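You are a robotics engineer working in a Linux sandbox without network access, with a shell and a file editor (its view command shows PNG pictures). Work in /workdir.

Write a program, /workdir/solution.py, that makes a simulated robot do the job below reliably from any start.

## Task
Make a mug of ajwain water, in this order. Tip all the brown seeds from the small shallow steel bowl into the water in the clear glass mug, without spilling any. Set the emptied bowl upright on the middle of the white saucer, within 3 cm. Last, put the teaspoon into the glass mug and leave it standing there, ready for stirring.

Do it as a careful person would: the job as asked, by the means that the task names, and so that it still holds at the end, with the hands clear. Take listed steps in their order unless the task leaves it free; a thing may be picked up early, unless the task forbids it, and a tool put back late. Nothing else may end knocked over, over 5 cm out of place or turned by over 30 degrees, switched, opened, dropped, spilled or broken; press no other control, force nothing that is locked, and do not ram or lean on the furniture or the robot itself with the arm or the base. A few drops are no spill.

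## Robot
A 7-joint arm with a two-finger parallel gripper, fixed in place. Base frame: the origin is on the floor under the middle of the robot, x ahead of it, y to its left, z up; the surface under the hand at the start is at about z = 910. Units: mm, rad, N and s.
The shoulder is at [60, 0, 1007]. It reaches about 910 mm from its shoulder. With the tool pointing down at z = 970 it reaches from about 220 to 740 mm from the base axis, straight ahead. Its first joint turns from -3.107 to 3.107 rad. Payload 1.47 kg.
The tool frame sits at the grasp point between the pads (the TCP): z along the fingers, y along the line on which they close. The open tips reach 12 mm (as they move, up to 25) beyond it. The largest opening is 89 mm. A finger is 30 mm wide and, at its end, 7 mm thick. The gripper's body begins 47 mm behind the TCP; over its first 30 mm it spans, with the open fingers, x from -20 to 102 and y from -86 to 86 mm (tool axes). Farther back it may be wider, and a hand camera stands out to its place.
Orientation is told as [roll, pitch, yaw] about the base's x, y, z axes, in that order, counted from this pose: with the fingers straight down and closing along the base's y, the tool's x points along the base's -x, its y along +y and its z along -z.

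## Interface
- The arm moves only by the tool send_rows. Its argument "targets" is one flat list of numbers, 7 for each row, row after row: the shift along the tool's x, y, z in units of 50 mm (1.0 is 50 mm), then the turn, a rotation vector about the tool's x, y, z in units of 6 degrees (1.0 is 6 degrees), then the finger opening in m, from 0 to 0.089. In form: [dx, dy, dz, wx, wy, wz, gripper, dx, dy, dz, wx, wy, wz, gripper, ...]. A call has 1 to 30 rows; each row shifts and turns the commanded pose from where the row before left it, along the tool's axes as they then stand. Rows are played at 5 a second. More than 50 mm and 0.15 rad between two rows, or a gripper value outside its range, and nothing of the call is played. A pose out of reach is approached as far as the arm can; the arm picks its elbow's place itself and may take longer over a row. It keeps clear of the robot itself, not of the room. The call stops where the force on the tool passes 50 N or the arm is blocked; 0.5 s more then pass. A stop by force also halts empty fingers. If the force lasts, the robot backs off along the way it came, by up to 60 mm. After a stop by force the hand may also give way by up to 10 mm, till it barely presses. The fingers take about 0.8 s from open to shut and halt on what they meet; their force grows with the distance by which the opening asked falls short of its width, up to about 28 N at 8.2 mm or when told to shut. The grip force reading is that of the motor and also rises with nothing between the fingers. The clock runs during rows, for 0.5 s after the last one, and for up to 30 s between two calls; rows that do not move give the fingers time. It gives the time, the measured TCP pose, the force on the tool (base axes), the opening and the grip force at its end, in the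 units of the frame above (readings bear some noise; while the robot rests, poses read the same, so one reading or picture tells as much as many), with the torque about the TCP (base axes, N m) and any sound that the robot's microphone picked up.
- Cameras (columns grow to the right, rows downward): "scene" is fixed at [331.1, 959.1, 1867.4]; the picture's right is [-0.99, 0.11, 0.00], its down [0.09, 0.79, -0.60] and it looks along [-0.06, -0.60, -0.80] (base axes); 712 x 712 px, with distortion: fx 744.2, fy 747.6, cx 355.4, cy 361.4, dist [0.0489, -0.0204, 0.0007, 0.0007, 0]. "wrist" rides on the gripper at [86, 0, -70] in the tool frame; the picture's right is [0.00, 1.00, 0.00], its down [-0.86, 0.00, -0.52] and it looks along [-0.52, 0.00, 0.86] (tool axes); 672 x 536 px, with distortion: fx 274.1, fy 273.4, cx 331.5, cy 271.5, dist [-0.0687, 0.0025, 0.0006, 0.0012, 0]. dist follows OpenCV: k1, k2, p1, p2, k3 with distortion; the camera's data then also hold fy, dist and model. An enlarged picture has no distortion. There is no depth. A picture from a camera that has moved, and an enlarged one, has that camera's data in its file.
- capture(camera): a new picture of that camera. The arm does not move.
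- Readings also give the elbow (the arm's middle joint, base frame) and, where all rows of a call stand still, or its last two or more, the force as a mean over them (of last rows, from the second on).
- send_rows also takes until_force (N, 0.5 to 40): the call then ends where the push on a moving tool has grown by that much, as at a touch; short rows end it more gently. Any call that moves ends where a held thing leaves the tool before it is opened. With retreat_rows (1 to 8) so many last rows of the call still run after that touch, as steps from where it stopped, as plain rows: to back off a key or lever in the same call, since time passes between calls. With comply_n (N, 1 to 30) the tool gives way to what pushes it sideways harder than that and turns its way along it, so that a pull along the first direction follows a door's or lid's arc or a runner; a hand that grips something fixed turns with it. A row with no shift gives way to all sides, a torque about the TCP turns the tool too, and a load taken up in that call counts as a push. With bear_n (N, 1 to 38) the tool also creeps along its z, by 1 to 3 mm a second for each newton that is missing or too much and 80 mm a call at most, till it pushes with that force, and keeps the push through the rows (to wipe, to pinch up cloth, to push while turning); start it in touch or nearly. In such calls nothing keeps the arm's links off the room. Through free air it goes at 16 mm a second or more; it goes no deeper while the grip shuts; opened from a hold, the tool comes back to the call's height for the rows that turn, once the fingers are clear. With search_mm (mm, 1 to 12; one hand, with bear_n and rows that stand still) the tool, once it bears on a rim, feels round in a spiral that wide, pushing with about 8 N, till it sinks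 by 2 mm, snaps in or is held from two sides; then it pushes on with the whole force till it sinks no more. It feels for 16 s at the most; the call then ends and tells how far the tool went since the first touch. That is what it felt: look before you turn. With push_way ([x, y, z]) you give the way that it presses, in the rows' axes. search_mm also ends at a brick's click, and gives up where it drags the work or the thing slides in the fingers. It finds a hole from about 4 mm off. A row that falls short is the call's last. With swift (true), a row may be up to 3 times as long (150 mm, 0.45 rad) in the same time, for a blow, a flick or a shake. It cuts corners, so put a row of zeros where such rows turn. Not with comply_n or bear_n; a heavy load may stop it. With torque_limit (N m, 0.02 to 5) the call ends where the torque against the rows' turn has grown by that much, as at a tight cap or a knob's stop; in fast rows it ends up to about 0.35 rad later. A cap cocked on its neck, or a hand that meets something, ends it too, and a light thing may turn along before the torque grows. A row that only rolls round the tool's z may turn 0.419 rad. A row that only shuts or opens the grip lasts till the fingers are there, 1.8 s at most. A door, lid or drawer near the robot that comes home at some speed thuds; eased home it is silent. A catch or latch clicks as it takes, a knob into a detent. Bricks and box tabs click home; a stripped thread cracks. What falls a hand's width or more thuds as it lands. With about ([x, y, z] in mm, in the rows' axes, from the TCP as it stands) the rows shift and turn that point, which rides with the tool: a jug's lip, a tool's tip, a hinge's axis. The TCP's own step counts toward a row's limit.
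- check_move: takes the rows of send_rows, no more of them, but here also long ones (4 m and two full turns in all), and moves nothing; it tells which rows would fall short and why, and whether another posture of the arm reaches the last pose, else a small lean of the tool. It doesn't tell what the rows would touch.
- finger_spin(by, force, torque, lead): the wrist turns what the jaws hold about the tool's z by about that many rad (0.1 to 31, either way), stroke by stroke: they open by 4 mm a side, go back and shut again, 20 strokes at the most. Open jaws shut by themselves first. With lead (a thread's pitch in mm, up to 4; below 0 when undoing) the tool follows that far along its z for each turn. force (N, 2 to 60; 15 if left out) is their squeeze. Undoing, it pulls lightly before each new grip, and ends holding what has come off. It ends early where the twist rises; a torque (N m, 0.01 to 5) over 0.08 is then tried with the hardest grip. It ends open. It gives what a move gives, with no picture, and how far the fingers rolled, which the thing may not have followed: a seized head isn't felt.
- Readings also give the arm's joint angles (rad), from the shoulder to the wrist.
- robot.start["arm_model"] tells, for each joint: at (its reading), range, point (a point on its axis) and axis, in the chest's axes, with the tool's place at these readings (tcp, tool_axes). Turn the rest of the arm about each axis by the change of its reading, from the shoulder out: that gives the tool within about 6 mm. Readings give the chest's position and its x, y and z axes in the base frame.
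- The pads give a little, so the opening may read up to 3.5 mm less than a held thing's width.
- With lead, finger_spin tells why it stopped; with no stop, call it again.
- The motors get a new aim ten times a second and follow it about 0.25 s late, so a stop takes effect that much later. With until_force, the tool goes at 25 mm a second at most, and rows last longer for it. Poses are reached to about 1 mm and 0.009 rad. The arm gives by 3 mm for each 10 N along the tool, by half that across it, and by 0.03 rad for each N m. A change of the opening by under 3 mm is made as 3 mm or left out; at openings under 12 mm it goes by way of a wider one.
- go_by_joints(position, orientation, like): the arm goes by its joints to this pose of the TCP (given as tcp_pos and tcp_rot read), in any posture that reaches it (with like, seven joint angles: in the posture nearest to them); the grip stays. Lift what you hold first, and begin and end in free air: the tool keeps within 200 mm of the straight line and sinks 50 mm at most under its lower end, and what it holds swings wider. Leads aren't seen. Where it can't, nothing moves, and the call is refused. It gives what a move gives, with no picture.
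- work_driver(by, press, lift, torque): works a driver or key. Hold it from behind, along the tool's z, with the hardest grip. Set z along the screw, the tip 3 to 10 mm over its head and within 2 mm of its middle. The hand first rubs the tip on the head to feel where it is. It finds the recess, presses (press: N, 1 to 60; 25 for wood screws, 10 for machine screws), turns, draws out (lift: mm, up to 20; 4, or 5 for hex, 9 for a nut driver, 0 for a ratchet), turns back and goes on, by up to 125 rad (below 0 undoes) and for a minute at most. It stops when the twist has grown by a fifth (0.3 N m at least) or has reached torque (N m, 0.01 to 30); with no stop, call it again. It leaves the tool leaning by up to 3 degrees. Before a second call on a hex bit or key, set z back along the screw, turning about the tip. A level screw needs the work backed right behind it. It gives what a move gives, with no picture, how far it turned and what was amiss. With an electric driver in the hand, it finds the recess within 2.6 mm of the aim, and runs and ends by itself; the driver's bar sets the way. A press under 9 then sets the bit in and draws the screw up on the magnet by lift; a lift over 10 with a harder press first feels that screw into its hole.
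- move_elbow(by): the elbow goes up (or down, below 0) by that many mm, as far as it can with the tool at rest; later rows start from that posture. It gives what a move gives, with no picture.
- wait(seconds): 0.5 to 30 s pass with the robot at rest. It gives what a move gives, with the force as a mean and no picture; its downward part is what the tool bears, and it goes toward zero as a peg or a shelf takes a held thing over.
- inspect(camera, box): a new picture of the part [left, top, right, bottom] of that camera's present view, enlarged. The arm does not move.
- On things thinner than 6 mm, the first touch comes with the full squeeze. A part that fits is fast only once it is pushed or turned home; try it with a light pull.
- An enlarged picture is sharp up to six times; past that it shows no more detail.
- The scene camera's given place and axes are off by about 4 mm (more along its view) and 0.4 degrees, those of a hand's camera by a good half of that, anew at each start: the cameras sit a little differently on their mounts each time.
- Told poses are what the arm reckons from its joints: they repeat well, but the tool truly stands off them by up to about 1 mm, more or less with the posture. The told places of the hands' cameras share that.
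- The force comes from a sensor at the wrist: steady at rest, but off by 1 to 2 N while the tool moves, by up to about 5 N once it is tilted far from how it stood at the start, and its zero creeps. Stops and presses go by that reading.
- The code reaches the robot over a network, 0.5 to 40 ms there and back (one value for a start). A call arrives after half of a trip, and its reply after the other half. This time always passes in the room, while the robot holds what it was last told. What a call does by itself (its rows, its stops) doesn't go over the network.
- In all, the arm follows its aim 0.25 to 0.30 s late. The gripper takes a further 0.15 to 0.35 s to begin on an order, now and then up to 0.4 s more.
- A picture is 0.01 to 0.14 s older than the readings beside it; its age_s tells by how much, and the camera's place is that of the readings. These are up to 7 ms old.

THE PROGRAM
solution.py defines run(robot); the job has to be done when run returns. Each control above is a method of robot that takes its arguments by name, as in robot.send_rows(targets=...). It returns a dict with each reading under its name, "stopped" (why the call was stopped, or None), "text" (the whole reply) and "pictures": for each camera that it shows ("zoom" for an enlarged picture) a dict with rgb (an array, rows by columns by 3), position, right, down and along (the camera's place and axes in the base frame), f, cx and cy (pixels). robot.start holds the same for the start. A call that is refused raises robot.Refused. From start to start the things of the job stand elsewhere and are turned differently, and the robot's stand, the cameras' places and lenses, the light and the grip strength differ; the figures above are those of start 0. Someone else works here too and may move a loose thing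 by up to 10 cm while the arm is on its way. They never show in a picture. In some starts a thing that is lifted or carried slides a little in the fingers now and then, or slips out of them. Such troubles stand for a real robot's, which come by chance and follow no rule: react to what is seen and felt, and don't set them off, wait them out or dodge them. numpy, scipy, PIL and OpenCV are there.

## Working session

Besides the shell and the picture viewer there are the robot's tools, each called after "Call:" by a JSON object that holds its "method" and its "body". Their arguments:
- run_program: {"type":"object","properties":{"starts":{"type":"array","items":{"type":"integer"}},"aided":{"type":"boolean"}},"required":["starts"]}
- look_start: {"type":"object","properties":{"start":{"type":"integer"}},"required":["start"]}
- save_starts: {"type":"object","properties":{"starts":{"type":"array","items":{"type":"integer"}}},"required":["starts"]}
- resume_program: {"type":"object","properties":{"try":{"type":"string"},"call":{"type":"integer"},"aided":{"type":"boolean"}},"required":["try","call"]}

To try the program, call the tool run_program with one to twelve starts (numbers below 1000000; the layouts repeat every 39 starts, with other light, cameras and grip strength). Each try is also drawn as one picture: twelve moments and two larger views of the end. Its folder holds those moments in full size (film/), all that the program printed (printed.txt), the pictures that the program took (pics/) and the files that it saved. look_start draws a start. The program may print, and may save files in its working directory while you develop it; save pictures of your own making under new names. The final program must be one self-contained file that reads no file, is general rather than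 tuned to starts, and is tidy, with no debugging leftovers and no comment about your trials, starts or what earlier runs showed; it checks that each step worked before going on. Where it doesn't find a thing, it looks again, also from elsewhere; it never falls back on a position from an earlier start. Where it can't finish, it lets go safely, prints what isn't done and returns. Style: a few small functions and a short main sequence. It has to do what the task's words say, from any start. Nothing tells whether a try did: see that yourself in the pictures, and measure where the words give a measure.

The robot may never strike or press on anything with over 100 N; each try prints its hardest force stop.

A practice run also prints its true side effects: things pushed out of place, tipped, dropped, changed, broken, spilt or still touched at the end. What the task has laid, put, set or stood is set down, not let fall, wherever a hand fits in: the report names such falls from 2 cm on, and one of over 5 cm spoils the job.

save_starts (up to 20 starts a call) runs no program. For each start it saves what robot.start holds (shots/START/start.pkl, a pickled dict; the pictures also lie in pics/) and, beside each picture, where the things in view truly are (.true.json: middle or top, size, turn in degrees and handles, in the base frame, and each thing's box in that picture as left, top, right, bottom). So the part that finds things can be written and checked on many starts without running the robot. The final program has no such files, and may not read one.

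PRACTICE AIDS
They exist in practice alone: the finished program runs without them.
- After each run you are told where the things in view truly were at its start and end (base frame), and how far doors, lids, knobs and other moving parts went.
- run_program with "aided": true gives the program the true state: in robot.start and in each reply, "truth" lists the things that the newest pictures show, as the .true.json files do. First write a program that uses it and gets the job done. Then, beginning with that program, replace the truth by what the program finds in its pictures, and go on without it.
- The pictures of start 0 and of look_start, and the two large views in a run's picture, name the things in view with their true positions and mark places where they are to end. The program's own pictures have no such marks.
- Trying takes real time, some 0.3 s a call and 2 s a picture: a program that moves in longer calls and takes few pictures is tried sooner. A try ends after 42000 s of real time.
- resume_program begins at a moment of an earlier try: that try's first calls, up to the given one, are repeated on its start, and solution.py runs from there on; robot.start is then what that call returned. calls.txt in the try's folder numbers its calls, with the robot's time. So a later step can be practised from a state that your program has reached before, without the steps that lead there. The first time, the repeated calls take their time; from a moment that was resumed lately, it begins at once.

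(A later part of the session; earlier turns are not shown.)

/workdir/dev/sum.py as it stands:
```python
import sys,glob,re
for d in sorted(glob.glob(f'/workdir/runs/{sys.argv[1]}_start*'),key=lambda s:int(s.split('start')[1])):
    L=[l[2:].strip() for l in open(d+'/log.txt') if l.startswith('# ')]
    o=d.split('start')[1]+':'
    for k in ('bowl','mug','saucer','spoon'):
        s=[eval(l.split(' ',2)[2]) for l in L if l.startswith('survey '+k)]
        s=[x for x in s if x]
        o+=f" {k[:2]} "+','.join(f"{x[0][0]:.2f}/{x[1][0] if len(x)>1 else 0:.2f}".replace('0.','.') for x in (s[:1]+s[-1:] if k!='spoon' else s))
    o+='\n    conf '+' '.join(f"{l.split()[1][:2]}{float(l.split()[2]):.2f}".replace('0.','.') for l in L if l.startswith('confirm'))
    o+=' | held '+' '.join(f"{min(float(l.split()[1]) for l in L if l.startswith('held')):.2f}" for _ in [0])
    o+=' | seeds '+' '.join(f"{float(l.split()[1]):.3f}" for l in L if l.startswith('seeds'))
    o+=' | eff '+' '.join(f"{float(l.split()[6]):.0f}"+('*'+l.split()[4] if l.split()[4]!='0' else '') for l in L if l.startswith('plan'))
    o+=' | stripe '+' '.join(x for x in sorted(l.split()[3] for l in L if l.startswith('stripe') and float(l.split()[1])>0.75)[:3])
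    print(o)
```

Call:
{"method": "run_program", "body": {"starts": [50,78,79,80,81,82,83,84,85,86], "aided": true}}

```text
start 50: the program ran to its end; ended at 203 s after 129 calls; force stops 0; side effects: none; picture: runs/017_start50/film.png
truly, at the start (base frame, mm): seed bowl middle [358.0, 539.0, 929.0], turned 100.0 degrees; glass mug middle [418.0, 233.0, 955.0], turned 167.0 degrees; saucer middle [83.0, 482.0, 920.0], turned 130.0 degrees; teaspoon middle [508.0, 328.0, 918.0], turned -19.0 degrees
truly, at the end (base frame, mm): seed bowl middle [82.0, 479.0, 936.0], turned 101.0 degrees; glass mug middle [418.0, 233.0, 955.0], turned 167.0 degrees; saucer middle [83.0, 482.0, 920.0], turned 130.0 degrees; teaspoon middle [426.0, 242.0, 978.0], turned -65.0 degrees; glass mug top [433.0, 229.0, 919.0], turned 167.0 degrees; steel tumbler middle [711.0, 244.0, 957.0], turned -45.0 degrees
truly, parts that move: kettle switch turns from 0 (shut) to 14 (open) degrees: 0 at the start, 0 to 0 on the way, 0 at the end; grinder dial turns from 0 (shut) to 144 (open) degrees: 0 at the start, 0 to 0 on the way, 0 at the end; kettle lid turns from 0 (shut) to 82 (open) degrees: -0 at the start, -0 to -0 on the way, -0 at the end; kitchen scale tare button slides from 0 (shut) to 2 (open) mm: -0 at the start, -0 to -0 on the way, -0 at the end; left counter cupboard door turns from 0 (shut) to 108 (open) degrees: 0 at the start, 0 to 0 on the way, 0 at the end

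start 78: the program ran to its end; ended at 202 s after 129 calls; force stops 0; side effects: none; picture: runs/017_start78/film.png
truly, at the start (base frame, mm): seed bowl middle [455.0, 293.0, 929.0], turned 157.0 degrees; glass mug middle [265.0, 366.0, 955.0], turned 163.0 degrees; saucer middle [145.0, 677.0, 920.0], turned -132.0 degrees; teaspoon middle [617.0, 47.0, 918.0], turned -163.0 degrees; glass mug top [279.0, 361.0, 919.0], turned 163.0 degrees
truly, at the end (base frame, mm): seed bowl middle [144.0, 673.0, 936.0], turned -176.0 degrees; glass mug middle [265.0, 366.0, 955.0], turned 163.0 degrees; saucer middle [145.0, 677.0, 920.0], turned -132.0 degrees; teaspoon middle [268.0, 371.0, 978.0], turned -45.0 degrees; glass mug top [279.0, 361.0, 919.0], turned 163.0 degrees
truly, parts that move: kitchen scale tare button slides from 0 (shut) to 2 (open) mm: -0 at the start, -0 to -0 on the way, -0 at the end; grinder dial turns from 0 (shut) to 144 (open) degrees: 0 at the start, 0 to 0 on the way, 0 at the end; kettle switch turns from 0 (shut) to 14 (open) degrees: 0 at the start, 0 to 0 on the way, 0 at the end

start 79: the program ran to its end; ended at 204 s after 129 calls; force stops 0; side effects: none; picture: runs/017_start79/film.png
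truly, at the start (base frame, mm): seed bowl middle [546.0, 550.0, 929.0], turned 162.0 degrees; glass mug middle [300.0, 315.0, 955.0], turned 107.0 degrees; saucer middle [128.0, 492.0, 920.0], turned 134.0 degrees; teaspoon middle [465.0, 290.0, 918.0], turned 140.0 degrees
truly, at the end (base frame, mm): seed bowl middle [128.0, 492.0, 936.0], turned 175.0 degrees; glass mug middle [300.0, 315.0, 955.0], turned 107.0 degrees; saucer middle [128.0, 492.0, 920.0], turned 134.0 degrees; teaspoon middle [293.0, 309.0, 978.0], turned -45.0 degrees; steel tumbler middle [711.0, 244.0, 957.0], turned -45.0 degrees
truly, parts that move: kettle switch turns from 0 (shut) to 14 (open) degrees: 0 at the start, 0 to 0 on the way, 0 at the end; kettle lid turns from 0 (shut) to 82 (open) degrees: -0 at the start, -0 to -0 on the way, -0 at the end; grinder dial turns from 0 (shut) to 144 (open) degrees: 0 at the start, 0 to 0 on the way, 0 at the end; kitchen scale tare button slides from 0 (shut) to 2 (open) mm: -0 at the start, -0 to -0 on the way, -0 at the end; left counter cupboard door turns from 0 (shut) to 108 (open) degrees: 0 at the start, 0 to 0 on the way, 0 at the end

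start 80: the program ran to its end; ended at 214 s after 131 calls; force stops 0; side effects: none; picture: runs/017_start80/film.png
truly, at the start (base frame, mm): seed bowl middle [662.0, 439.0, 929.0], turned 37.0 degrees; glass mug middle [248.0, 501.0, 955.0], turned 85.0 degrees; saucer middle [37.0, 634.0, 920.0], turned 27.0 degrees; teaspoon middle [471.0, 78.0, 918.0], turned 92.0 degrees
truly, at the end (base frame, mm): seed bowl middle [33.0, 632.0, 936.0], turned 66.0 degrees; glass mug middle [248.0, 501.0, 955.0], turned 85.0 degrees; saucer middle [37.0, 634.0, 920.0], turned 27.0 degrees; teaspoon middle [259.0, 495.0, 978.0], turned -138.0 degrees; glass mug top [247.0, 486.0, 919.0], turned 85.0 degrees; steel tumbler middle [711.0, 244.0, 957.0], turned -45.0 degrees
truly, parts that move: kettle switch turns from 0 (shut) to 14 (open) degrees: 0 at the start, 0 to 0 on the way, 0 at the end; grinder dial turns from 0 (shut) to 144 (open) degrees: 0 at the start, 0 to 0 on the way, 0 at the end; kitchen scale tare button slides from 0 (shut) to 2 (open) mm: -0 at the start, -0 to -0 on the way, -0 at the end; kettle lid turns from 0 (shut) to 82 (open) degrees: -0 at the start, -0 to -0 on the way, -0 at the end; narrow unit drawer slides from 0 (shut) to 475 (open) mm: 0 at the start, 0 to 0 on the way, 0 at the end; right counter cupboard door turns from 0 (shut) to 108 (open) degrees: 0 at the start, 0 to 0 on the way, 0 at the end

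start 81: the program ran to its end; ended at 212 s after 130 calls; force stops 0; side effects: none; picture: runs/017_start81/film.png
truly, at the start (base frame, mm): seed bowl middle [332.0, 193.0, 929.0], turned -5.0 degrees; glass mug middle [449.0, 472.0, 955.0], turned -126.0 degrees; saucer middle [127.0, 559.0, 920.0], turned -45.0 degrees; teaspoon middle [568.0, 144.0, 918.0], turned -7.0 degrees; glass mug top [457.0, 484.0, 919.0], turned -126.0 degrees; steel tumbler middle [226.0, 651.0, 957.0], turned -45.0 degrees
truly, at the end (base frame, mm): seed bowl middle [126.0, 559.0, 936.0], turned 135.0 degrees; glass mug middle [449.0, 472.0, 955.0], turned -126.0 degrees; saucer middle [127.0, 559.0, 920.0], turned -45.0 degrees; teaspoon middle [455.0, 499.0, 978.0], turned -75.0 degrees; glass mug top [457.0, 484.0, 919.0], turned -126.0 degrees; steel tumbler middle [711.0, 173.0, 957.0], turned -45.0 degrees
truly, parts that move: kettle switch turns from 0 (shut) to 14 (open) degrees: 0 at the start, 0 to 0 on the way, 0 at the end; grinder dial turns from 0 (shut) to 144 (open) degrees: 0 at the start, 0 to 0 on the way, 0 at the end; kettle lid turns from 0 (shut) to 82 (open) degrees: -0 at the start, -0 to -0 on the way, -0 at the end; kitchen scale tare button slides from 0 (shut) to 2 (open) mm: -0 at the start, -0 to -0 on the way, -0 at the end; narrow unit drawer slides from 0 (shut) to 475 (open) mm: 0 at the start, 0 to 0 on the way, 0 at the end

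start 82: the program ran to its end; ended at 207 s after 130 calls; force stops 0; side effects: none; picture: runs/017_start82/film.png
truly, at the start (base frame, mm): seed bowl middle [552.0, 469.0, 929.0], turned 104.0 degrees; glass mug middle [314.0, 555.0, 955.0], turned 77.0 degrees; saucer middle [-1.0, 521.0, 920.0], turned -172.0 degrees; teaspoon middle [362.0, 156.0, 918.0], turned -141.0 degrees; glass mug top [311.0, 540.0, 919.0], turned 77.0 degrees
truly, at the end (base frame, mm): seed bowl middle [-4.0, 519.0, 936.0], turned 119.0 degrees; glass mug middle [314.0, 555.0, 955.0], turned 77.0 degrees; saucer middle [-1.0, 521.0, 920.0], turned -172.0 degrees; teaspoon middle [312.0, 555.0, 978.0], turned -91.0 degrees; glass mug top [311.0, 540.0, 919.0], turned 77.0 degrees; steel tumbler middle [640.0, 244.0, 957.0], turned -45.0 degrees
truly, parts that move: kettle switch turns from 0 (shut) to 14 (open) degrees: 0 at the start, 0 to 0 on the way, 0 at the end; kettle lid turns from 0 (shut) to 82 (open) degrees: -0 at the start, -0 to -0 on the way, -0 at the end; grinder dial turns from 0 (shut) to 144 (open) degrees: 0 at the start, 0 to 0 on the way, 0 at the end; kitchen scale tare button slides from 0 (shut) to 2 (open) mm: -0 at the start, -0 to -0 on the way, -0 at the end

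start 83: the program ran to its end; ended at 202 s after 129 calls; force stops 0; side effects: none; picture: runs/017_start83/film.png
truly, at the start (base frame, mm): seed bowl middle [525.0, 234.0, 929.0], turned 82.0 degrees; glass mug middle [461.0, 404.0, 955.0], turned -165.0 degrees; saucer middle [145.0, 526.0, 920.0], turned -56.0 degrees; teaspoon middle [668.0, -8.0, 918.0], turned 98.0 degrees
truly, at the end (base frame, mm): seed bowl middle [144.0, 524.0, 936.0], turned 99.0 degrees; glass mug middle [461.0, 404.0, 955.0], turned -165.0 degrees; saucer middle [145.0, 526.0, 920.0], turned -56.0 degrees; teaspoon middle [491.0, 407.0, 978.0], turned -179.0 degrees; glass mug top [476.0, 408.0, 919.0], turned -165.0 degrees; steel tumbler middle [711.0, 244.0, 957.0], turned -45.0 degrees
truly, parts that move: narrow unit drawer slides from 0 (shut) to 475 (open) mm: 0 at the start, 0 to 0 on the way, 0 at the end; kettle switch turns from 0 (shut) to 14 (open) degrees: 0 at the start, 0 to 0 on the way, 0 at the end; kettle lid turns from 0 (shut) to 82 (open) degrees: -0 at the start, -0 to -0 on the way, -0 at the end; grinder dial turns from 0 (shut) to 144 (open) degrees: 0 at the start, 0 to 0 on the way, 0 at the end; kitchen scale tare button slides from 0 (shut) to 2 (open) mm: -0 at the start, -0 to -0 on the way, -0 at the end; induction plate heat dial turns from 210 (shut) to 0 (open) degrees: 210 at the start, 210 to 210 on the way, 210 at the end

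start 84: the program ran to its end; ended at 217 s after 143 calls; force stops 0; side effects: none; picture: runs/017_start84/film.png
truly, at the start (base frame, mm): seed bowl middle [616.0, 276.0, 929.0], turned -14.0 degrees; glass mug middle [365.0, 343.0, 955.0], turned 50.0 degrees; saucer middle [173.0, 313.0, 920.0], turned -141.0 degrees; teaspoon middle [667.0, -36.0, 918.0], turned -32.0 degrees
truly, at the end (base frame, mm): seed bowl middle [172.0, 313.0, 936.0], turned -41.0 degrees; glass mug middle [365.0, 343.0, 955.0], turned 50.0 degrees; saucer middle [173.0, 313.0, 920.0], turned -141.0 degrees; teaspoon middle [345.0, 342.0, 978.0], turned -48.0 degrees; steel tumbler middle [711.0, 174.0, 957.0], turned -45.0 degrees
truly, parts that move: kettle switch turns from 0 (shut) to 14 (open) degrees: 0 at the start, 0 to 0 on the way, 0 at the end; kettle lid turns from 0 (shut) to 82 (open) degrees: -0 at the start, -0 to -0 on the way, -0 at the end; grinder dial turns from 0 (shut) to 144 (open) degrees: 0 at the start, 0 to 0 on the way, 0 at the end; kitchen scale tare button slides from 0 (shut) to 2 (open) mm: -0 at the start, -0 to -0 on the way, -0 at the end; left counter cupboard door turns from 0 (shut) to 108 (open) degrees: 0 at the start, 0 to 0 on the way, 0 at the end; induction plate heat dial turns from 210 (shut) to 0 (open) degrees: 210 at the start, 210 to 210 on the way, 210 at the end
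# again spoon 1.0 [745.5  13.2]

start 85: the program ran to its end; ended at 210 s after 143 calls; force stops 0; side effects: none; picture: runs/017_start85/film.png
truly, at the start (base frame, mm): seed bowl middle [406.0, 384.0, 929.0], turned -2.0 degrees; glass mug middle [288.0, 284.0, 955.0], turned -115.0 degrees; saucer middle [19.0, 527.0, 920.0], turned 48.0 degrees; teaspoon middle [629.0, 166.0, 918.0], turned -85.0 degrees; glass mug top [295.0, 298.0, 919.0], turned -115.0 degrees
truly, at the end (base frame, mm): seed bowl middle [21.0, 528.0, 936.0], turned 88.0 degrees; glass mug middle [288.0, 284.0, 955.0], turned -115.0 degrees; saucer middle [19.0, 527.0, 920.0], turned 48.0 degrees; teaspoon middle [283.0, 308.0, 978.0], turned -37.0 degrees; glass mug top [295.0, 298.0, 919.0], turned -115.0 degrees; steel tumbler middle [711.0, 244.0, 957.0], turned -45.0 degrees
truly, parts that move: kettle switch turns from 0 (shut) to 14 (open) degrees: 0 at the start, 0 to 0 on the way, 0 at the end; grinder dial turns from 0 (shut) to 144 (open) degrees: 0 at the start, 0 to 0 on the way, 0 at the end; kettle lid turns from 0 (shut) to 82 (open) degrees: -0 at the start, -0 to -0 on the way, -0 at the end; kitchen scale tare button slides from 0 (shut) to 2 (open) mm: -0 at the start, -0 to -0 on the way, -0 at the end; top drawer slides from 0 (shut) to 475 (open) mm: 0 at the start, 0 to 0 on the way, 0 at the end; induction plate heat dial turns from 210 (shut) to 0 (open) degrees: 210 at the start, 210 to 210 on the way, 210 at the end
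# again spoon 0.89 [611.5  79.9]

start 86: the program ran to its end; ended at 207 s after 130 calls; force stops 0; side effects: none; picture: runs/017_start86/film.png
truly, at the start (base frame, mm): seed bowl middle [534.0, 386.0, 929.0], turned 84.0 degrees; glass mug middle [380.0, 229.0, 955.0], turned -177.0 degrees; saucer middle [25.0, 566.0, 920.0], turned 165.0 degrees; teaspoon middle [702.0, 38.0, 918.0], turned 35.0 degrees
truly, at the end (base frame, mm): seed bowl middle [23.0, 566.0, 936.0], turned 143.0 degrees; glass mug middle [380.0, 229.0, 955.0], turned -177.0 degrees; saucer middle [25.0, 566.0, 920.0], turned 165.0 degrees; teaspoon middle [379.0, 233.0, 978.0], turned -28.0 degrees; steel tumbler middle [711.0, 244.0, 957.0], turned -45.0 degrees
truly, parts that move: kettle switch turns from 0 (shut) to 14 (open) degrees: 0 at the start, 0 to 0 on the way, 0 at the end; kettle lid turns from 0 (shut) to 82 (open) degrees: -0 at the start, -0 to -0 on the way, -0 at the end; grinder dial turns from 0 (shut) to 144 (open) degrees: 0 at the start, 0 to 0 on the way, 0 at the end; kitchen scale tare button slides from 0 (shut) to 2 (open) mm: -0 at the start, -0 to -0 on the way, -0 at the end; top drawer slides from 0 (shut) to 475 (open) mm: 0 at the start, 0 to 0 on the way, 0 at the end; induction plate heat dial turns from 210 (shut) to 0 (open) degrees: 210 at the start, 210 to 210 on the way, 210 at the end; narrow unit drawer slides from 0 (shut) to 475 (open) mm: 0 at the start, 0 to 0 on the way, 0 at the end
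```

```bash
cd /workdir; python3 dev/sum.py 017; for d in runs/017_*; do tail -1 $d/log.txt | cut -c1-100; done
```

```text
50: bo 1.03/.61,.92/.60 mu 1.18/.00,1.12/.74 sa 1.07/.00,1.05/.00 sp 1.01/.67,.67/.64
    conf bo1.08 bo1.08 mu1.15 mu.89 sa1.10 sa1.10 bo.95 sa1.10 sp1.10 sp1.03 sp.85 mu1.35 mu1.50 | held 0.82 | seeds 0.016 | eff 10 7 6 78 35 | stripe 0.01 0.11 0.13
78: bo 1.04/.54,.94/.00 mu 1.23/.00,1.19/.78 sa 1.10/.33,1.10/.28 sp .89/.60,.62/.59
    conf bo1.00 bo1.08 mu1.21 mu1.31 sa1.10 sa1.10 bo1.04 sa1.10 sp.95 sp1.08 sp1.08 mu1.04 mu1.12 | held 0.67 | seeds 0.001 | eff 10 6 6 27 40 | stripe 0.25 0.26 0.26
79: bo 1.02/.60,.92/.57 mu 1.22/.00,1.21/.76 sa 1.10/.00,1.09/.00 sp 1.06/.67,.65/.63
    conf bo1.06 bo1.07 mu1.27 mu1.33 sa1.10 sa1.10 bo.99 sa1.10 sp1.01 sp1.03 sp1.10 mu1.10 mu1.04 | held 0.65 | seeds 0.018 | eff 10 7 6 16 38 | stripe -0.03 0.05 0.08
80: bo 1.04/.58,.92/.58 mu 1.09/.00,.99/.82 sa 1.10/.00,1.10/.00 sp 1.09/.70,.67/.59
    conf bo1.07 bo1.08 mu.98 mu1.06 sa1.10 sa1.10 bo.95 sa1.10 sp.98 sp1.06 sp1.05 mu.72 mu.89 | held 0.80 | seeds 0.000 | eff 10 6 8 16 37 | stripe 0.25 0.27 0.27
81: bo 1.03/.59,.91/.56 mu 1.04/.62,1.16/.78 sa 1.10/.52,1.09/.56 sp 1.02/.68,.66/.64
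    conf bo1.08 bo.94 mu1.07 mu.99 sa1.10 sa1.10 bo.97 sa1.10 sp1.16 sp1.11 sp1.15 mu.93 mu.82 | held 0.78 | seeds 0.001 | eff 19 11 6 16 38 | stripe 0.14 0.23 0.25
82: bo 1.04/.58,.89/.60 mu 1.03/.00,1.03/.77 sa 1.10/.53,1.07/.50 sp .92/.00,.66/.65
    conf bo1.09 bo1.08 mu1.17 mu1.18 sa1.10 sa1.10 bo.90 sa1.10 sp.87 sp1.06 sp1.02 mu1.01 mu1.16 | held 0.84 | seeds 0.002 | eff 10 8 6 17 38 | stripe 0.09 0.1 0.12
83: bo 1.05/.61,.90/.61 mu 1.08/.00,1.07/.72 sa 1.10/.00,1.09/.00 sp 1.04/.66,.71/.59
    conf bo1.09 bo1.09 mu1.08 mu.84 sa1.10 sa1.09 bo.93 sa1.10 sp.99 sp.98 sp1.08 mu.98 mu.89 | held 0.83 | seeds 0.002 | eff 10 7 6 18 39 | stripe 0.09 0.1 0.12
84: bo 1.06/.60,.95/.61 mu 1.16/.00,1.21/.74 sa 1.08/.53,1.07/.56 sp .96/.68,.69/.66
    conf bo1.08 bo1.07 mu1.21 mu1.04 sa1.09 sa1.10 bo1.02 sa1.07 sp1.14 sp.18 sp1.09 sp.98 sp.98 mu1.12 mu1.00 | held 0.88 | seeds 0.005 | eff 10 7 7 16 0 0 18 37 | stripe -0.02 -0.04 -0.1
85: bo 1.04/.57,.87/.61 mu 1.28/.00,1.27/.74 sa 1.09/.00,1.06/.00 sp .98/.69,.64/.60
    conf bo.86 bo1.00 mu.92 mu1.01 sa1.04 sa1.04 bo1.02 sa1.03 sp1.00 sp.41 sp1.05 sp.98 sp.97 mu1.05 mu.94 | held 0.74 | seeds 0.028 | eff 11 8 6 57 1 0 16 37 | stripe 0.03 0.14 0.18
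86: bo 1.05/.60,.93/.63 mu 1.26/.00,1.29/.77 sa 1.10/.00,1.08/.00 sp .95/.67,.68/.59
    conf bo1.06 bo1.05 mu1.30 mu1.26 sa1.10 sa1.10 bo.95 sa1.10 sp1.05 sp.96 sp1.00 mu1.08 mu.89 | held 0.66 | seeds -0.001 | eff 10 6 7 16 38 | stripe -0.05 -0.14 0.0
# The ajwain water is ready for stirring.
# The ajwain water is ready for stirring.
# The ajwain water is ready for stirring.
# The ajwain water is ready for stirring.
# The ajwain water is ready for stirring.
# The ajwain water is ready for stirring.
# The ajwain water is ready for stirring.
# The ajwain water is ready for stirring.
# The ajwain water is ready for stirring.
# The ajwain water is ready for stirring.
```

View /workdir/runs/017_start80/film.png

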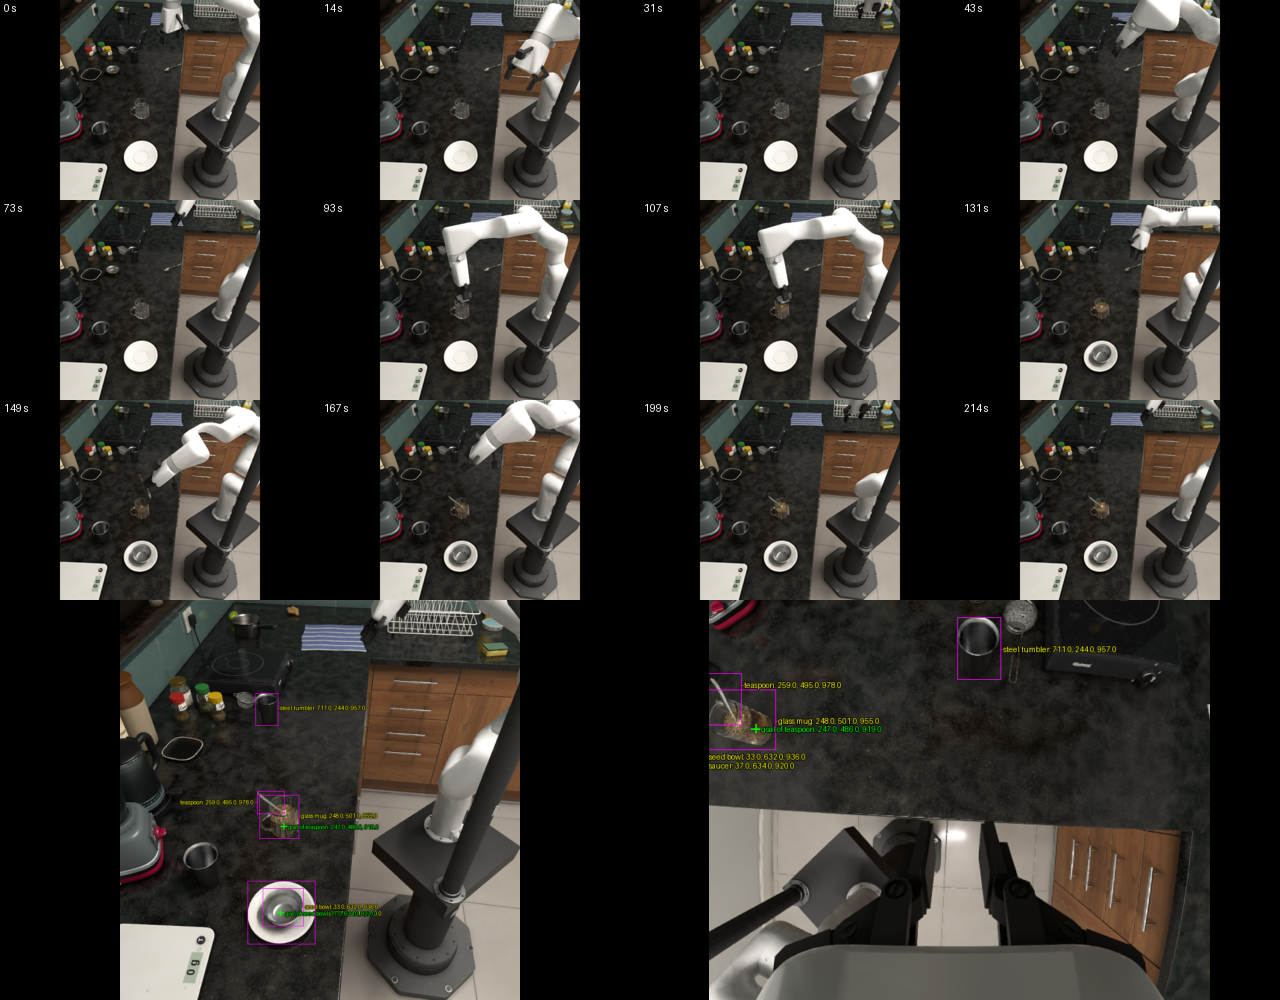

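Call:
{"method": "run_program", "body": {"starts": [87,88,89,90,91,92,93,94,95,96,97], "aided": true}}

```text
start 87: the program ran to its end; ended at 723 s after 393 calls; force stops 0; side effects: spilled 2 ml, and the words allow no drop; something was spilt; picture: runs/018_start87/film.png
truly, at the start (base frame, mm): seed bowl middle [356.0, 202.0, 929.0], turned 13.0 degrees; glass mug middle [516.0, 434.0, 955.0], turned -61.0 degrees; saucer middle [69.0, 535.0, 920.0], turned -112.0 degrees; teaspoon middle [614.0, 268.0, 918.0], turned -34.0 degrees; glass mug top [509.0, 447.0, 919.0], turned -61.0 degrees
truly, at the end (base frame, mm): seed bowl middle [68.0, 533.0, 936.0], turned -34.0 degrees; glass mug middle [516.0, 434.0, 955.0], turned -61.0 degrees; saucer middle [69.0, 535.0, 920.0], turned -112.0 degrees; teaspoon middle [507.0, 462.0, 978.0], turned -85.0 degrees; glass mug top [509.0, 447.0, 919.0], turned -61.0 degrees
truly, parts that move: kettle switch turns from 0 (shut) to 14 (open) degrees: 0 at the start, 0 to 0 on the way, 0 at the end; kettle lid turns from 0 (shut) to 82 (open) degrees: -0 at the start, -0 to -0 on the way, -0 at the end; grinder dial turns from 0 (shut) to 144 (open) degrees: 0 at the start, 0 to 0 on the way, 0 at the end; kitchen scale tare button slides from 0 (shut) to 2 (open) mm: -0 at the start, -0 to -0 on the way, -0 at the end; top drawer slides from 0 (shut) to 475 (open) mm: 0 at the start, 0 to 0 on the way, 0 at the end
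# Trouble in check_spoon: the spoon is not to be seen.
# Trouble in check_spoon: the spoon is not to be seen.
# Trouble in check_spoon: the spoon is not to be seen.
# Trouble in check_spoon: the spoon is not to be seen.
# Trouble in check_spoon: the spoon is not to be seen.
# Trouble in check_spoon: the spoon is not to be seen.
# Trouble in check_spoon: the spoon is not to be seen.
# Trouble in check_spoon: the spoon is not to be seen.
# Not done: see that the spoon stands there.

start 88: the program ran to its end; ended at 201 s after 130 calls; force stops 0; side effects: none; picture: runs/018_start88/film.png
truly, at the start (base frame, mm): seed bowl middle [612.0, 417.0, 929.0], turned -177.0 degrees; glass mug middle [292.0, 331.0, 955.0], turned 79.0 degrees; saucer middle [126.0, 508.0, 920.0], turned 149.0 degrees; teaspoon middle [631.0, 261.0, 918.0], turned 47.0 degrees
truly, at the end (base frame, mm): seed bowl middle [125.0, 505.0, 936.0], turned -162.0 degrees; glass mug middle [292.0, 331.0, 955.0], turned 79.0 degrees; saucer middle [126.0, 508.0, 920.0], turned 149.0 degrees; teaspoon middle [278.0, 326.0, 978.0], turned -45.0 degrees; steel tumbler middle [711.0, 244.0, 957.0], turned -45.0 degrees
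truly, parts that move: kettle switch turns from 0 (shut) to 14 (open) degrees: 0 at the start, 0 to 0 on the way, 0 at the end; kettle lid turns from 0 (shut) to 82 (open) degrees: -0 at the start, -0 to -0 on the way, -0 at the end; grinder dial turns from 0 (shut) to 144 (open) degrees: 0 at the start, 0 to 0 on the way, 0 at the end; kitchen scale tare button slides from 0 (shut) to 2 (open) mm: -0 at the start, -0 to -0 on the way, -0 at the end; narrow unit drawer slides from 0 (shut) to 475 (open) mm: 0 at the start, 0 to 0 on the way, 0 at the end

start 89: the program ran to its end; ended at 194 s after 128 calls; force stops 0; side effects: none; picture: runs/018_start89/film.png
truly, at the start (base frame, mm): seed bowl middle [358.0, 539.0, 929.0], turned 100.0 degrees; glass mug middle [418.0, 233.0, 955.0], turned 167.0 degrees; saucer middle [83.0, 482.0, 920.0], turned 130.0 degrees; teaspoon middle [508.0, 328.0, 918.0], turned -19.0 degrees
truly, at the end (base frame, mm): seed bowl middle [77.0, 477.0, 936.0], turned 69.0 degrees; glass mug middle [418.0, 233.0, 955.0], turned 167.0 degrees; saucer middle [83.0, 482.0, 920.0], turned 130.0 degrees; teaspoon middle [420.0, 238.0, 978.0], turned -37.0 degrees; steel tumbler middle [711.0, 244.0, 957.0], turned -45.0 degrees
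truly, parts that move: kettle switch turns from 0 (shut) to 14 (open) degrees: 0 at the start, 0 to 0 on the way, 0 at the end; grinder dial turns from 0 (shut) to 144 (open) degrees: 0 at the start, 0 to 0 on the way, 0 at the end; kitchen scale tare button slides from 0 (shut) to 2 (open) mm: -0 at the start, -0 to -0 on the way, -0 at the end; kettle lid turns from 0 (shut) to 82 (open) degrees: -0 at the start, -0 to -0 on the way, -0 at the end

start 90: the program ran to its end; ended at 202 s after 130 calls; force stops 0; side effects: none; picture: runs/018_start90/film.png
truly, at the start (base frame, mm): seed bowl middle [408.0, 203.0, 929.0], turned 80.0 degrees; glass mug middle [389.0, 574.0, 955.0], turned -82.0 degrees; saucer middle [252.0, 446.0, 920.0], turned 60.0 degrees; teaspoon middle [336.0, 266.0, 918.0], turned -136.0 degrees
truly, at the end (base frame, mm): seed bowl middle [251.0, 447.0, 936.0], turned 66.0 degrees; glass mug middle [389.0, 574.0, 955.0], turned -82.0 degrees; saucer middle [252.0, 446.0, 920.0], turned 60.0 degrees; teaspoon middle [402.0, 587.0, 978.0], turned -178.0 degrees; steel tumbler middle [711.0, 244.0, 957.0], turned -45.0 degrees
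truly, parts that move: kettle switch turns from 0 (shut) to 14 (open) degrees: 0 at the start, 0 to 0 on the way, 0 at the end; kettle lid turns from 0 (shut) to 82 (open) degrees: -0 at the start, -0 to -0 on the way, -0 at the end; grinder dial turns from 0 (shut) to 144 (open) degrees: 0 at the start, 0 to 0 on the way, 0 at the end; kitchen scale tare button slides from 0 (shut) to 2 (open) mm: -0 at the start, -0 to -0 on the way, -0 at the end

start 91: the program ran to its end; ended at 214 s after 132 calls; force stops 0; side effects: none; picture: runs/018_start91/film.png
truly, at the start (base frame, mm): seed bowl middle [721.0, -32.0, 929.0], turned 38.0 degrees; glass mug middle [586.0, 122.0, 955.0], turned 66.0 degrees; saucer middle [356.0, 148.0, 920.0], turned -160.0 degrees; teaspoon middle [448.0, -361.0, 918.0], turned 22.0 degrees
truly, at the end (base frame, mm): seed bowl middle [354.0, 149.0, 936.0], turned -111.0 degrees; glass mug middle [586.0, 122.0, 955.0], turned 66.0 degrees; saucer middle [356.0, 148.0, 920.0], turned -160.0 degrees; teaspoon middle [595.0, 109.0, 978.0], turned -177.0 degrees; glass mug top [580.0, 108.0, 919.0], turned 66.0 degrees
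truly, parts that move: grinder dial turns from 0 (shut) to 144 (open) degrees: 0 at the start, 0 to 0 on the way, 0 at the end; kettle switch turns from 0 (shut) to 14 (open) degrees: 0 at the start, 0 to 0 on the way, 0 at the end; kettle lid turns from 0 (shut) to 82 (open) degrees: -0 at the start, -0 to -0 on the way, -0 at the end; kitchen scale tare button slides from 0 (shut) to 2 (open) mm: -0 at the start, -0 to -0 on the way, -0 at the end; left counter cupboard door turns from 0 (shut) to 108 (open) degrees: 0 at the start, 0 to 0 on the way, 0 at the end; induction plate heat dial turns from 210 (shut) to 0 (open) degrees: 210 at the start, 210 to 210 on the way, 210 at the end

start 92: the program ran to its end; ended at 199 s after 130 calls; force stops 0; side effects: none; picture: runs/018_start92/film.png
truly, at the start (base frame, mm): seed bowl middle [655.0, 393.0, 929.0], turned -155.0 degrees; glass mug middle [399.0, 388.0, 955.0], turned -149.0 degrees; saucer middle [186.0, 475.0, 920.0], turned -104.0 degrees; teaspoon middle [670.0, 215.0, 918.0], turned -28.0 degrees
truly, at the end (base frame, mm): seed bowl middle [186.0, 473.0, 936.0], turned -139.0 degrees; glass mug middle [399.0, 388.0, 955.0], turned -149.0 degrees; saucer middle [186.0, 475.0, 920.0], turned -104.0 degrees; teaspoon middle [402.0, 408.0, 978.0], turned -58.0 degrees; glass mug top [411.0, 396.0, 919.0], turned -149.0 degrees
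truly, parts that move: kettle switch turns from 0 (shut) to 14 (open) degrees: 0 at the start, 0 to 0 on the way, 0 at the end; grinder dial turns from 0 (shut) to 144 (open) degrees: 0 at the start, 0 to 0 on the way, 0 at the end; kettle lid turns from 0 (shut) to 82 (open) degrees: -0 at the start, -0 to -0 on the way, -0 at the end

start 93: the program ran to its end; ended at 390 s after 232 calls; force stops 0; side effects: none; picture: runs/018_start93/film.png
truly, at the start (base frame, mm): seed bowl middle [573.0, 441.0, 929.0], turned -171.0 degrees; glass mug middle [335.0, 276.0, 955.0], turned 160.0 degrees; saucer middle [165.0, 462.0, 920.0], turned 146.0 degrees; teaspoon middle [568.0, 168.0, 918.0], turned -149.0 degrees; glass mug top [349.0, 271.0, 919.0], turned 160.0 degrees
truly, at the end (base frame, mm): seed bowl middle [163.0, 462.0, 936.0], turned -137.0 degrees; glass mug middle [335.0, 276.0, 955.0], turned 160.0 degrees; saucer middle [165.0, 462.0, 920.0], turned 145.0 degrees; teaspoon middle [333.0, 271.0, 978.0], turned 11.0 degrees; glass mug top [349.0, 271.0, 919.0], turned 160.0 degrees; steel tumbler middle [675.0, 279.0, 957.0], turned -45.0 degrees
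truly, parts that move: kettle switch turns from 0 (shut) to 14 (open) degrees: 0 at the start, 0 to 0 on the way, 0 at the end; grinder dial turns from 0 (shut) to 144 (open) degrees: 0 at the start, 0 to 0 on the way, 0 at the end; kitchen scale tare button slides from 0 (shut) to 2 (open) mm: -0 at the start, -0 to -0 on the way, -0 at the end; induction plate heat dial turns from 210 (shut) to 0 (open) degrees: 210 at the start, 210 to 210 on the way, 210 at the end
# Trouble in stand_spoon: it slipped out of the fingers.
# Trouble in stand_spoon: it slipped out of the fingers.

start 94: the program ran to its end; ended at 199 s after 129 calls; force stops 0; side effects: none; picture: runs/018_start94/film.png
truly, at the start (base frame, mm): seed bowl middle [711.0, 403.0, 929.0], turned -151.0 degrees; glass mug middle [507.0, 637.0, 955.0], turned -136.0 degrees; saucer middle [280.0, 595.0, 920.0], turned -134.0 degrees; teaspoon middle [557.0, 317.0, 918.0], turned 163.0 degrees; glass mug top [518.0, 647.0, 919.0], turned -136.0 degrees
truly, at the end (base frame, mm): seed bowl middle [283.0, 594.0, 936.0], turned -124.0 degrees; glass mug middle [507.0, 637.0, 955.0], turned -136.0 degrees; saucer middle [280.0, 595.0, 920.0], turned -134.0 degrees; teaspoon middle [528.0, 659.0, 978.0], turned -141.0 degrees; glass mug top [518.0, 647.0, 919.0], turned -136.0 degrees
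truly, parts that move: kettle switch turns from 0 (shut) to 14 (open) degrees: 0 at the start, 0 to 0 on the way, 0 at the end; kettle lid turns from 0 (shut) to 82 (open) degrees: -0 at the start, -0 to -0 on the way, -0 at the end; grinder dial turns from 0 (shut) to 144 (open) degrees: 0 at the start, 0 to 0 on the way, 0 at the end; kitchen scale tare button slides from 0 (shut) to 2 (open) mm: -0 at the start, -0 to -0 on the way, -0 at the end

start 95: the program ran to its end; ended at 268 s after 169 calls; force stops 0; side effects: none; picture: runs/018_start95/film.png
truly, at the start (base frame, mm): seed bowl middle [457.0, -55.0, 929.0], turned 94.0 degrees; glass mug middle [718.0, -77.0, 955.0], turned 75.0 degrees; saucer middle [377.0, 166.0, 920.0], turned 133.0 degrees; teaspoon middle [571.0, -180.0, 918.0], turned 41.0 degrees; glass mug top [714.0, -91.0, 919.0], turned 75.0 degrees
truly, at the end (base frame, mm): seed bowl middle [376.0, 165.0, 936.0], turned 79.0 degrees; glass mug middle [718.0, -77.0, 955.0], turned 75.0 degrees; saucer middle [377.0, 166.0, 920.0], turned 133.0 degrees; teaspoon middle [726.0, -101.0, 978.0], turned 133.0 degrees
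truly, parts that move: grinder dial turns from 0 (shut) to 144 (open) degrees: 0 at the start, 0 to 0 on the way, 0 at the end; kettle switch turns from 0 (shut) to 14 (open) degrees: 0 at the start, 0 to 0 on the way, 0 at the end; kettle lid turns from 0 (shut) to 82 (open) degrees: -0 at the start, -0 to -0 on the way, -0 at the end
# Trouble in check_spoon: the arm fell short of its aim.
# Trouble in check_spoon: the arm fell short of its aim.
# Trouble in check_spoon: the arm fell short of its aim.
# Trouble in check_spoon: the arm fell short of its aim.
# Trouble in check_spoon: the arm fell short of its aim.
# Trouble in check_spoon: the arm fell short of its aim.
# Trouble in check_spoon: the arm fell short of its aim.
# Trouble in check_spoon: the arm fell short of its aim.
# Not done: see that the spoon stands there.

start 96: the program ran to its end; ended at 192 s after 129 calls; force stops 0; side effects: none; picture: runs/018_start96/film.png
truly, at the start (base frame, mm): seed bowl middle [489.0, 248.0, 929.0], turned 68.0 degrees; glass mug middle [292.0, 169.0, 955.0], turned 121.0 degrees; saucer middle [358.0, 411.0, 920.0], turned 17.0 degrees; teaspoon middle [489.0, 88.0, 918.0], turned 115.0 degrees; glass mug top [300.0, 156.0, 919.0], turned 121.0 degrees
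truly, at the end (base frame, mm): seed bowl middle [360.0, 411.0, 936.0], turned 157.0 degrees; glass mug middle [292.0, 169.0, 955.0], turned 121.0 degrees; saucer middle [358.0, 411.0, 920.0], turned 17.0 degrees; teaspoon middle [285.0, 157.0, 978.0], turned 0.0 degrees; steel tumbler middle [711.0, 174.0, 957.0], turned -45.0 degrees
truly, parts that move: kettle switch turns from 0 (shut) to 14 (open) degrees: 0 at the start, 0 to 0 on the way, 0 at the end; grinder dial turns from 0 (shut) to 144 (open) degrees: 0 at the start, 0 to 0 on the way, 0 at the end

start 97: the program ran to its end; ended at 205 s after 130 calls; force stops 0; side effects: none; picture: runs/018_start97/film.png
truly, at the start (base frame, mm): seed bowl middle [327.0, 291.0, 929.0], turned -101.0 degrees; glass mug middle [453.0, 495.0, 955.0], turned -67.0 degrees; saucer middle [93.0, 624.0, 920.0], turned 176.0 degrees; teaspoon middle [542.0, 141.0, 918.0], turned 69.0 degrees; glass mug top [447.0, 509.0, 919.0], turned -67.0 degrees
truly, at the end (base frame, mm): seed bowl middle [90.0, 619.0, 936.0], turned -143.0 degrees; glass mug middle [453.0, 495.0, 955.0], turned -67.0 degrees; saucer middle [93.0, 624.0, 920.0], turned 176.0 degrees; teaspoon middle [462.0, 510.0, 978.0], turned -179.0 degrees; glass mug top [447.0, 509.0, 919.0], turned -67.0 degrees
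truly, parts that move: kettle switch turns from 0 (shut) to 14 (open) degrees: 0 at the start, 0 to 0 on the way, 0 at the end; grinder dial turns from 0 (shut) to 144 (open) degrees: 0 at the start, 0 to 0 on the way, 0 at the end; kitchen scale tare button slides from 0 (shut) to 2 (open) mm: -0 at the start, -0 to -0 on the way, -0 at the end; kettle lid turns from 0 (shut) to 82 (open) degrees: -0 at the start, -0 to -0 on the way, -0 at the end
```

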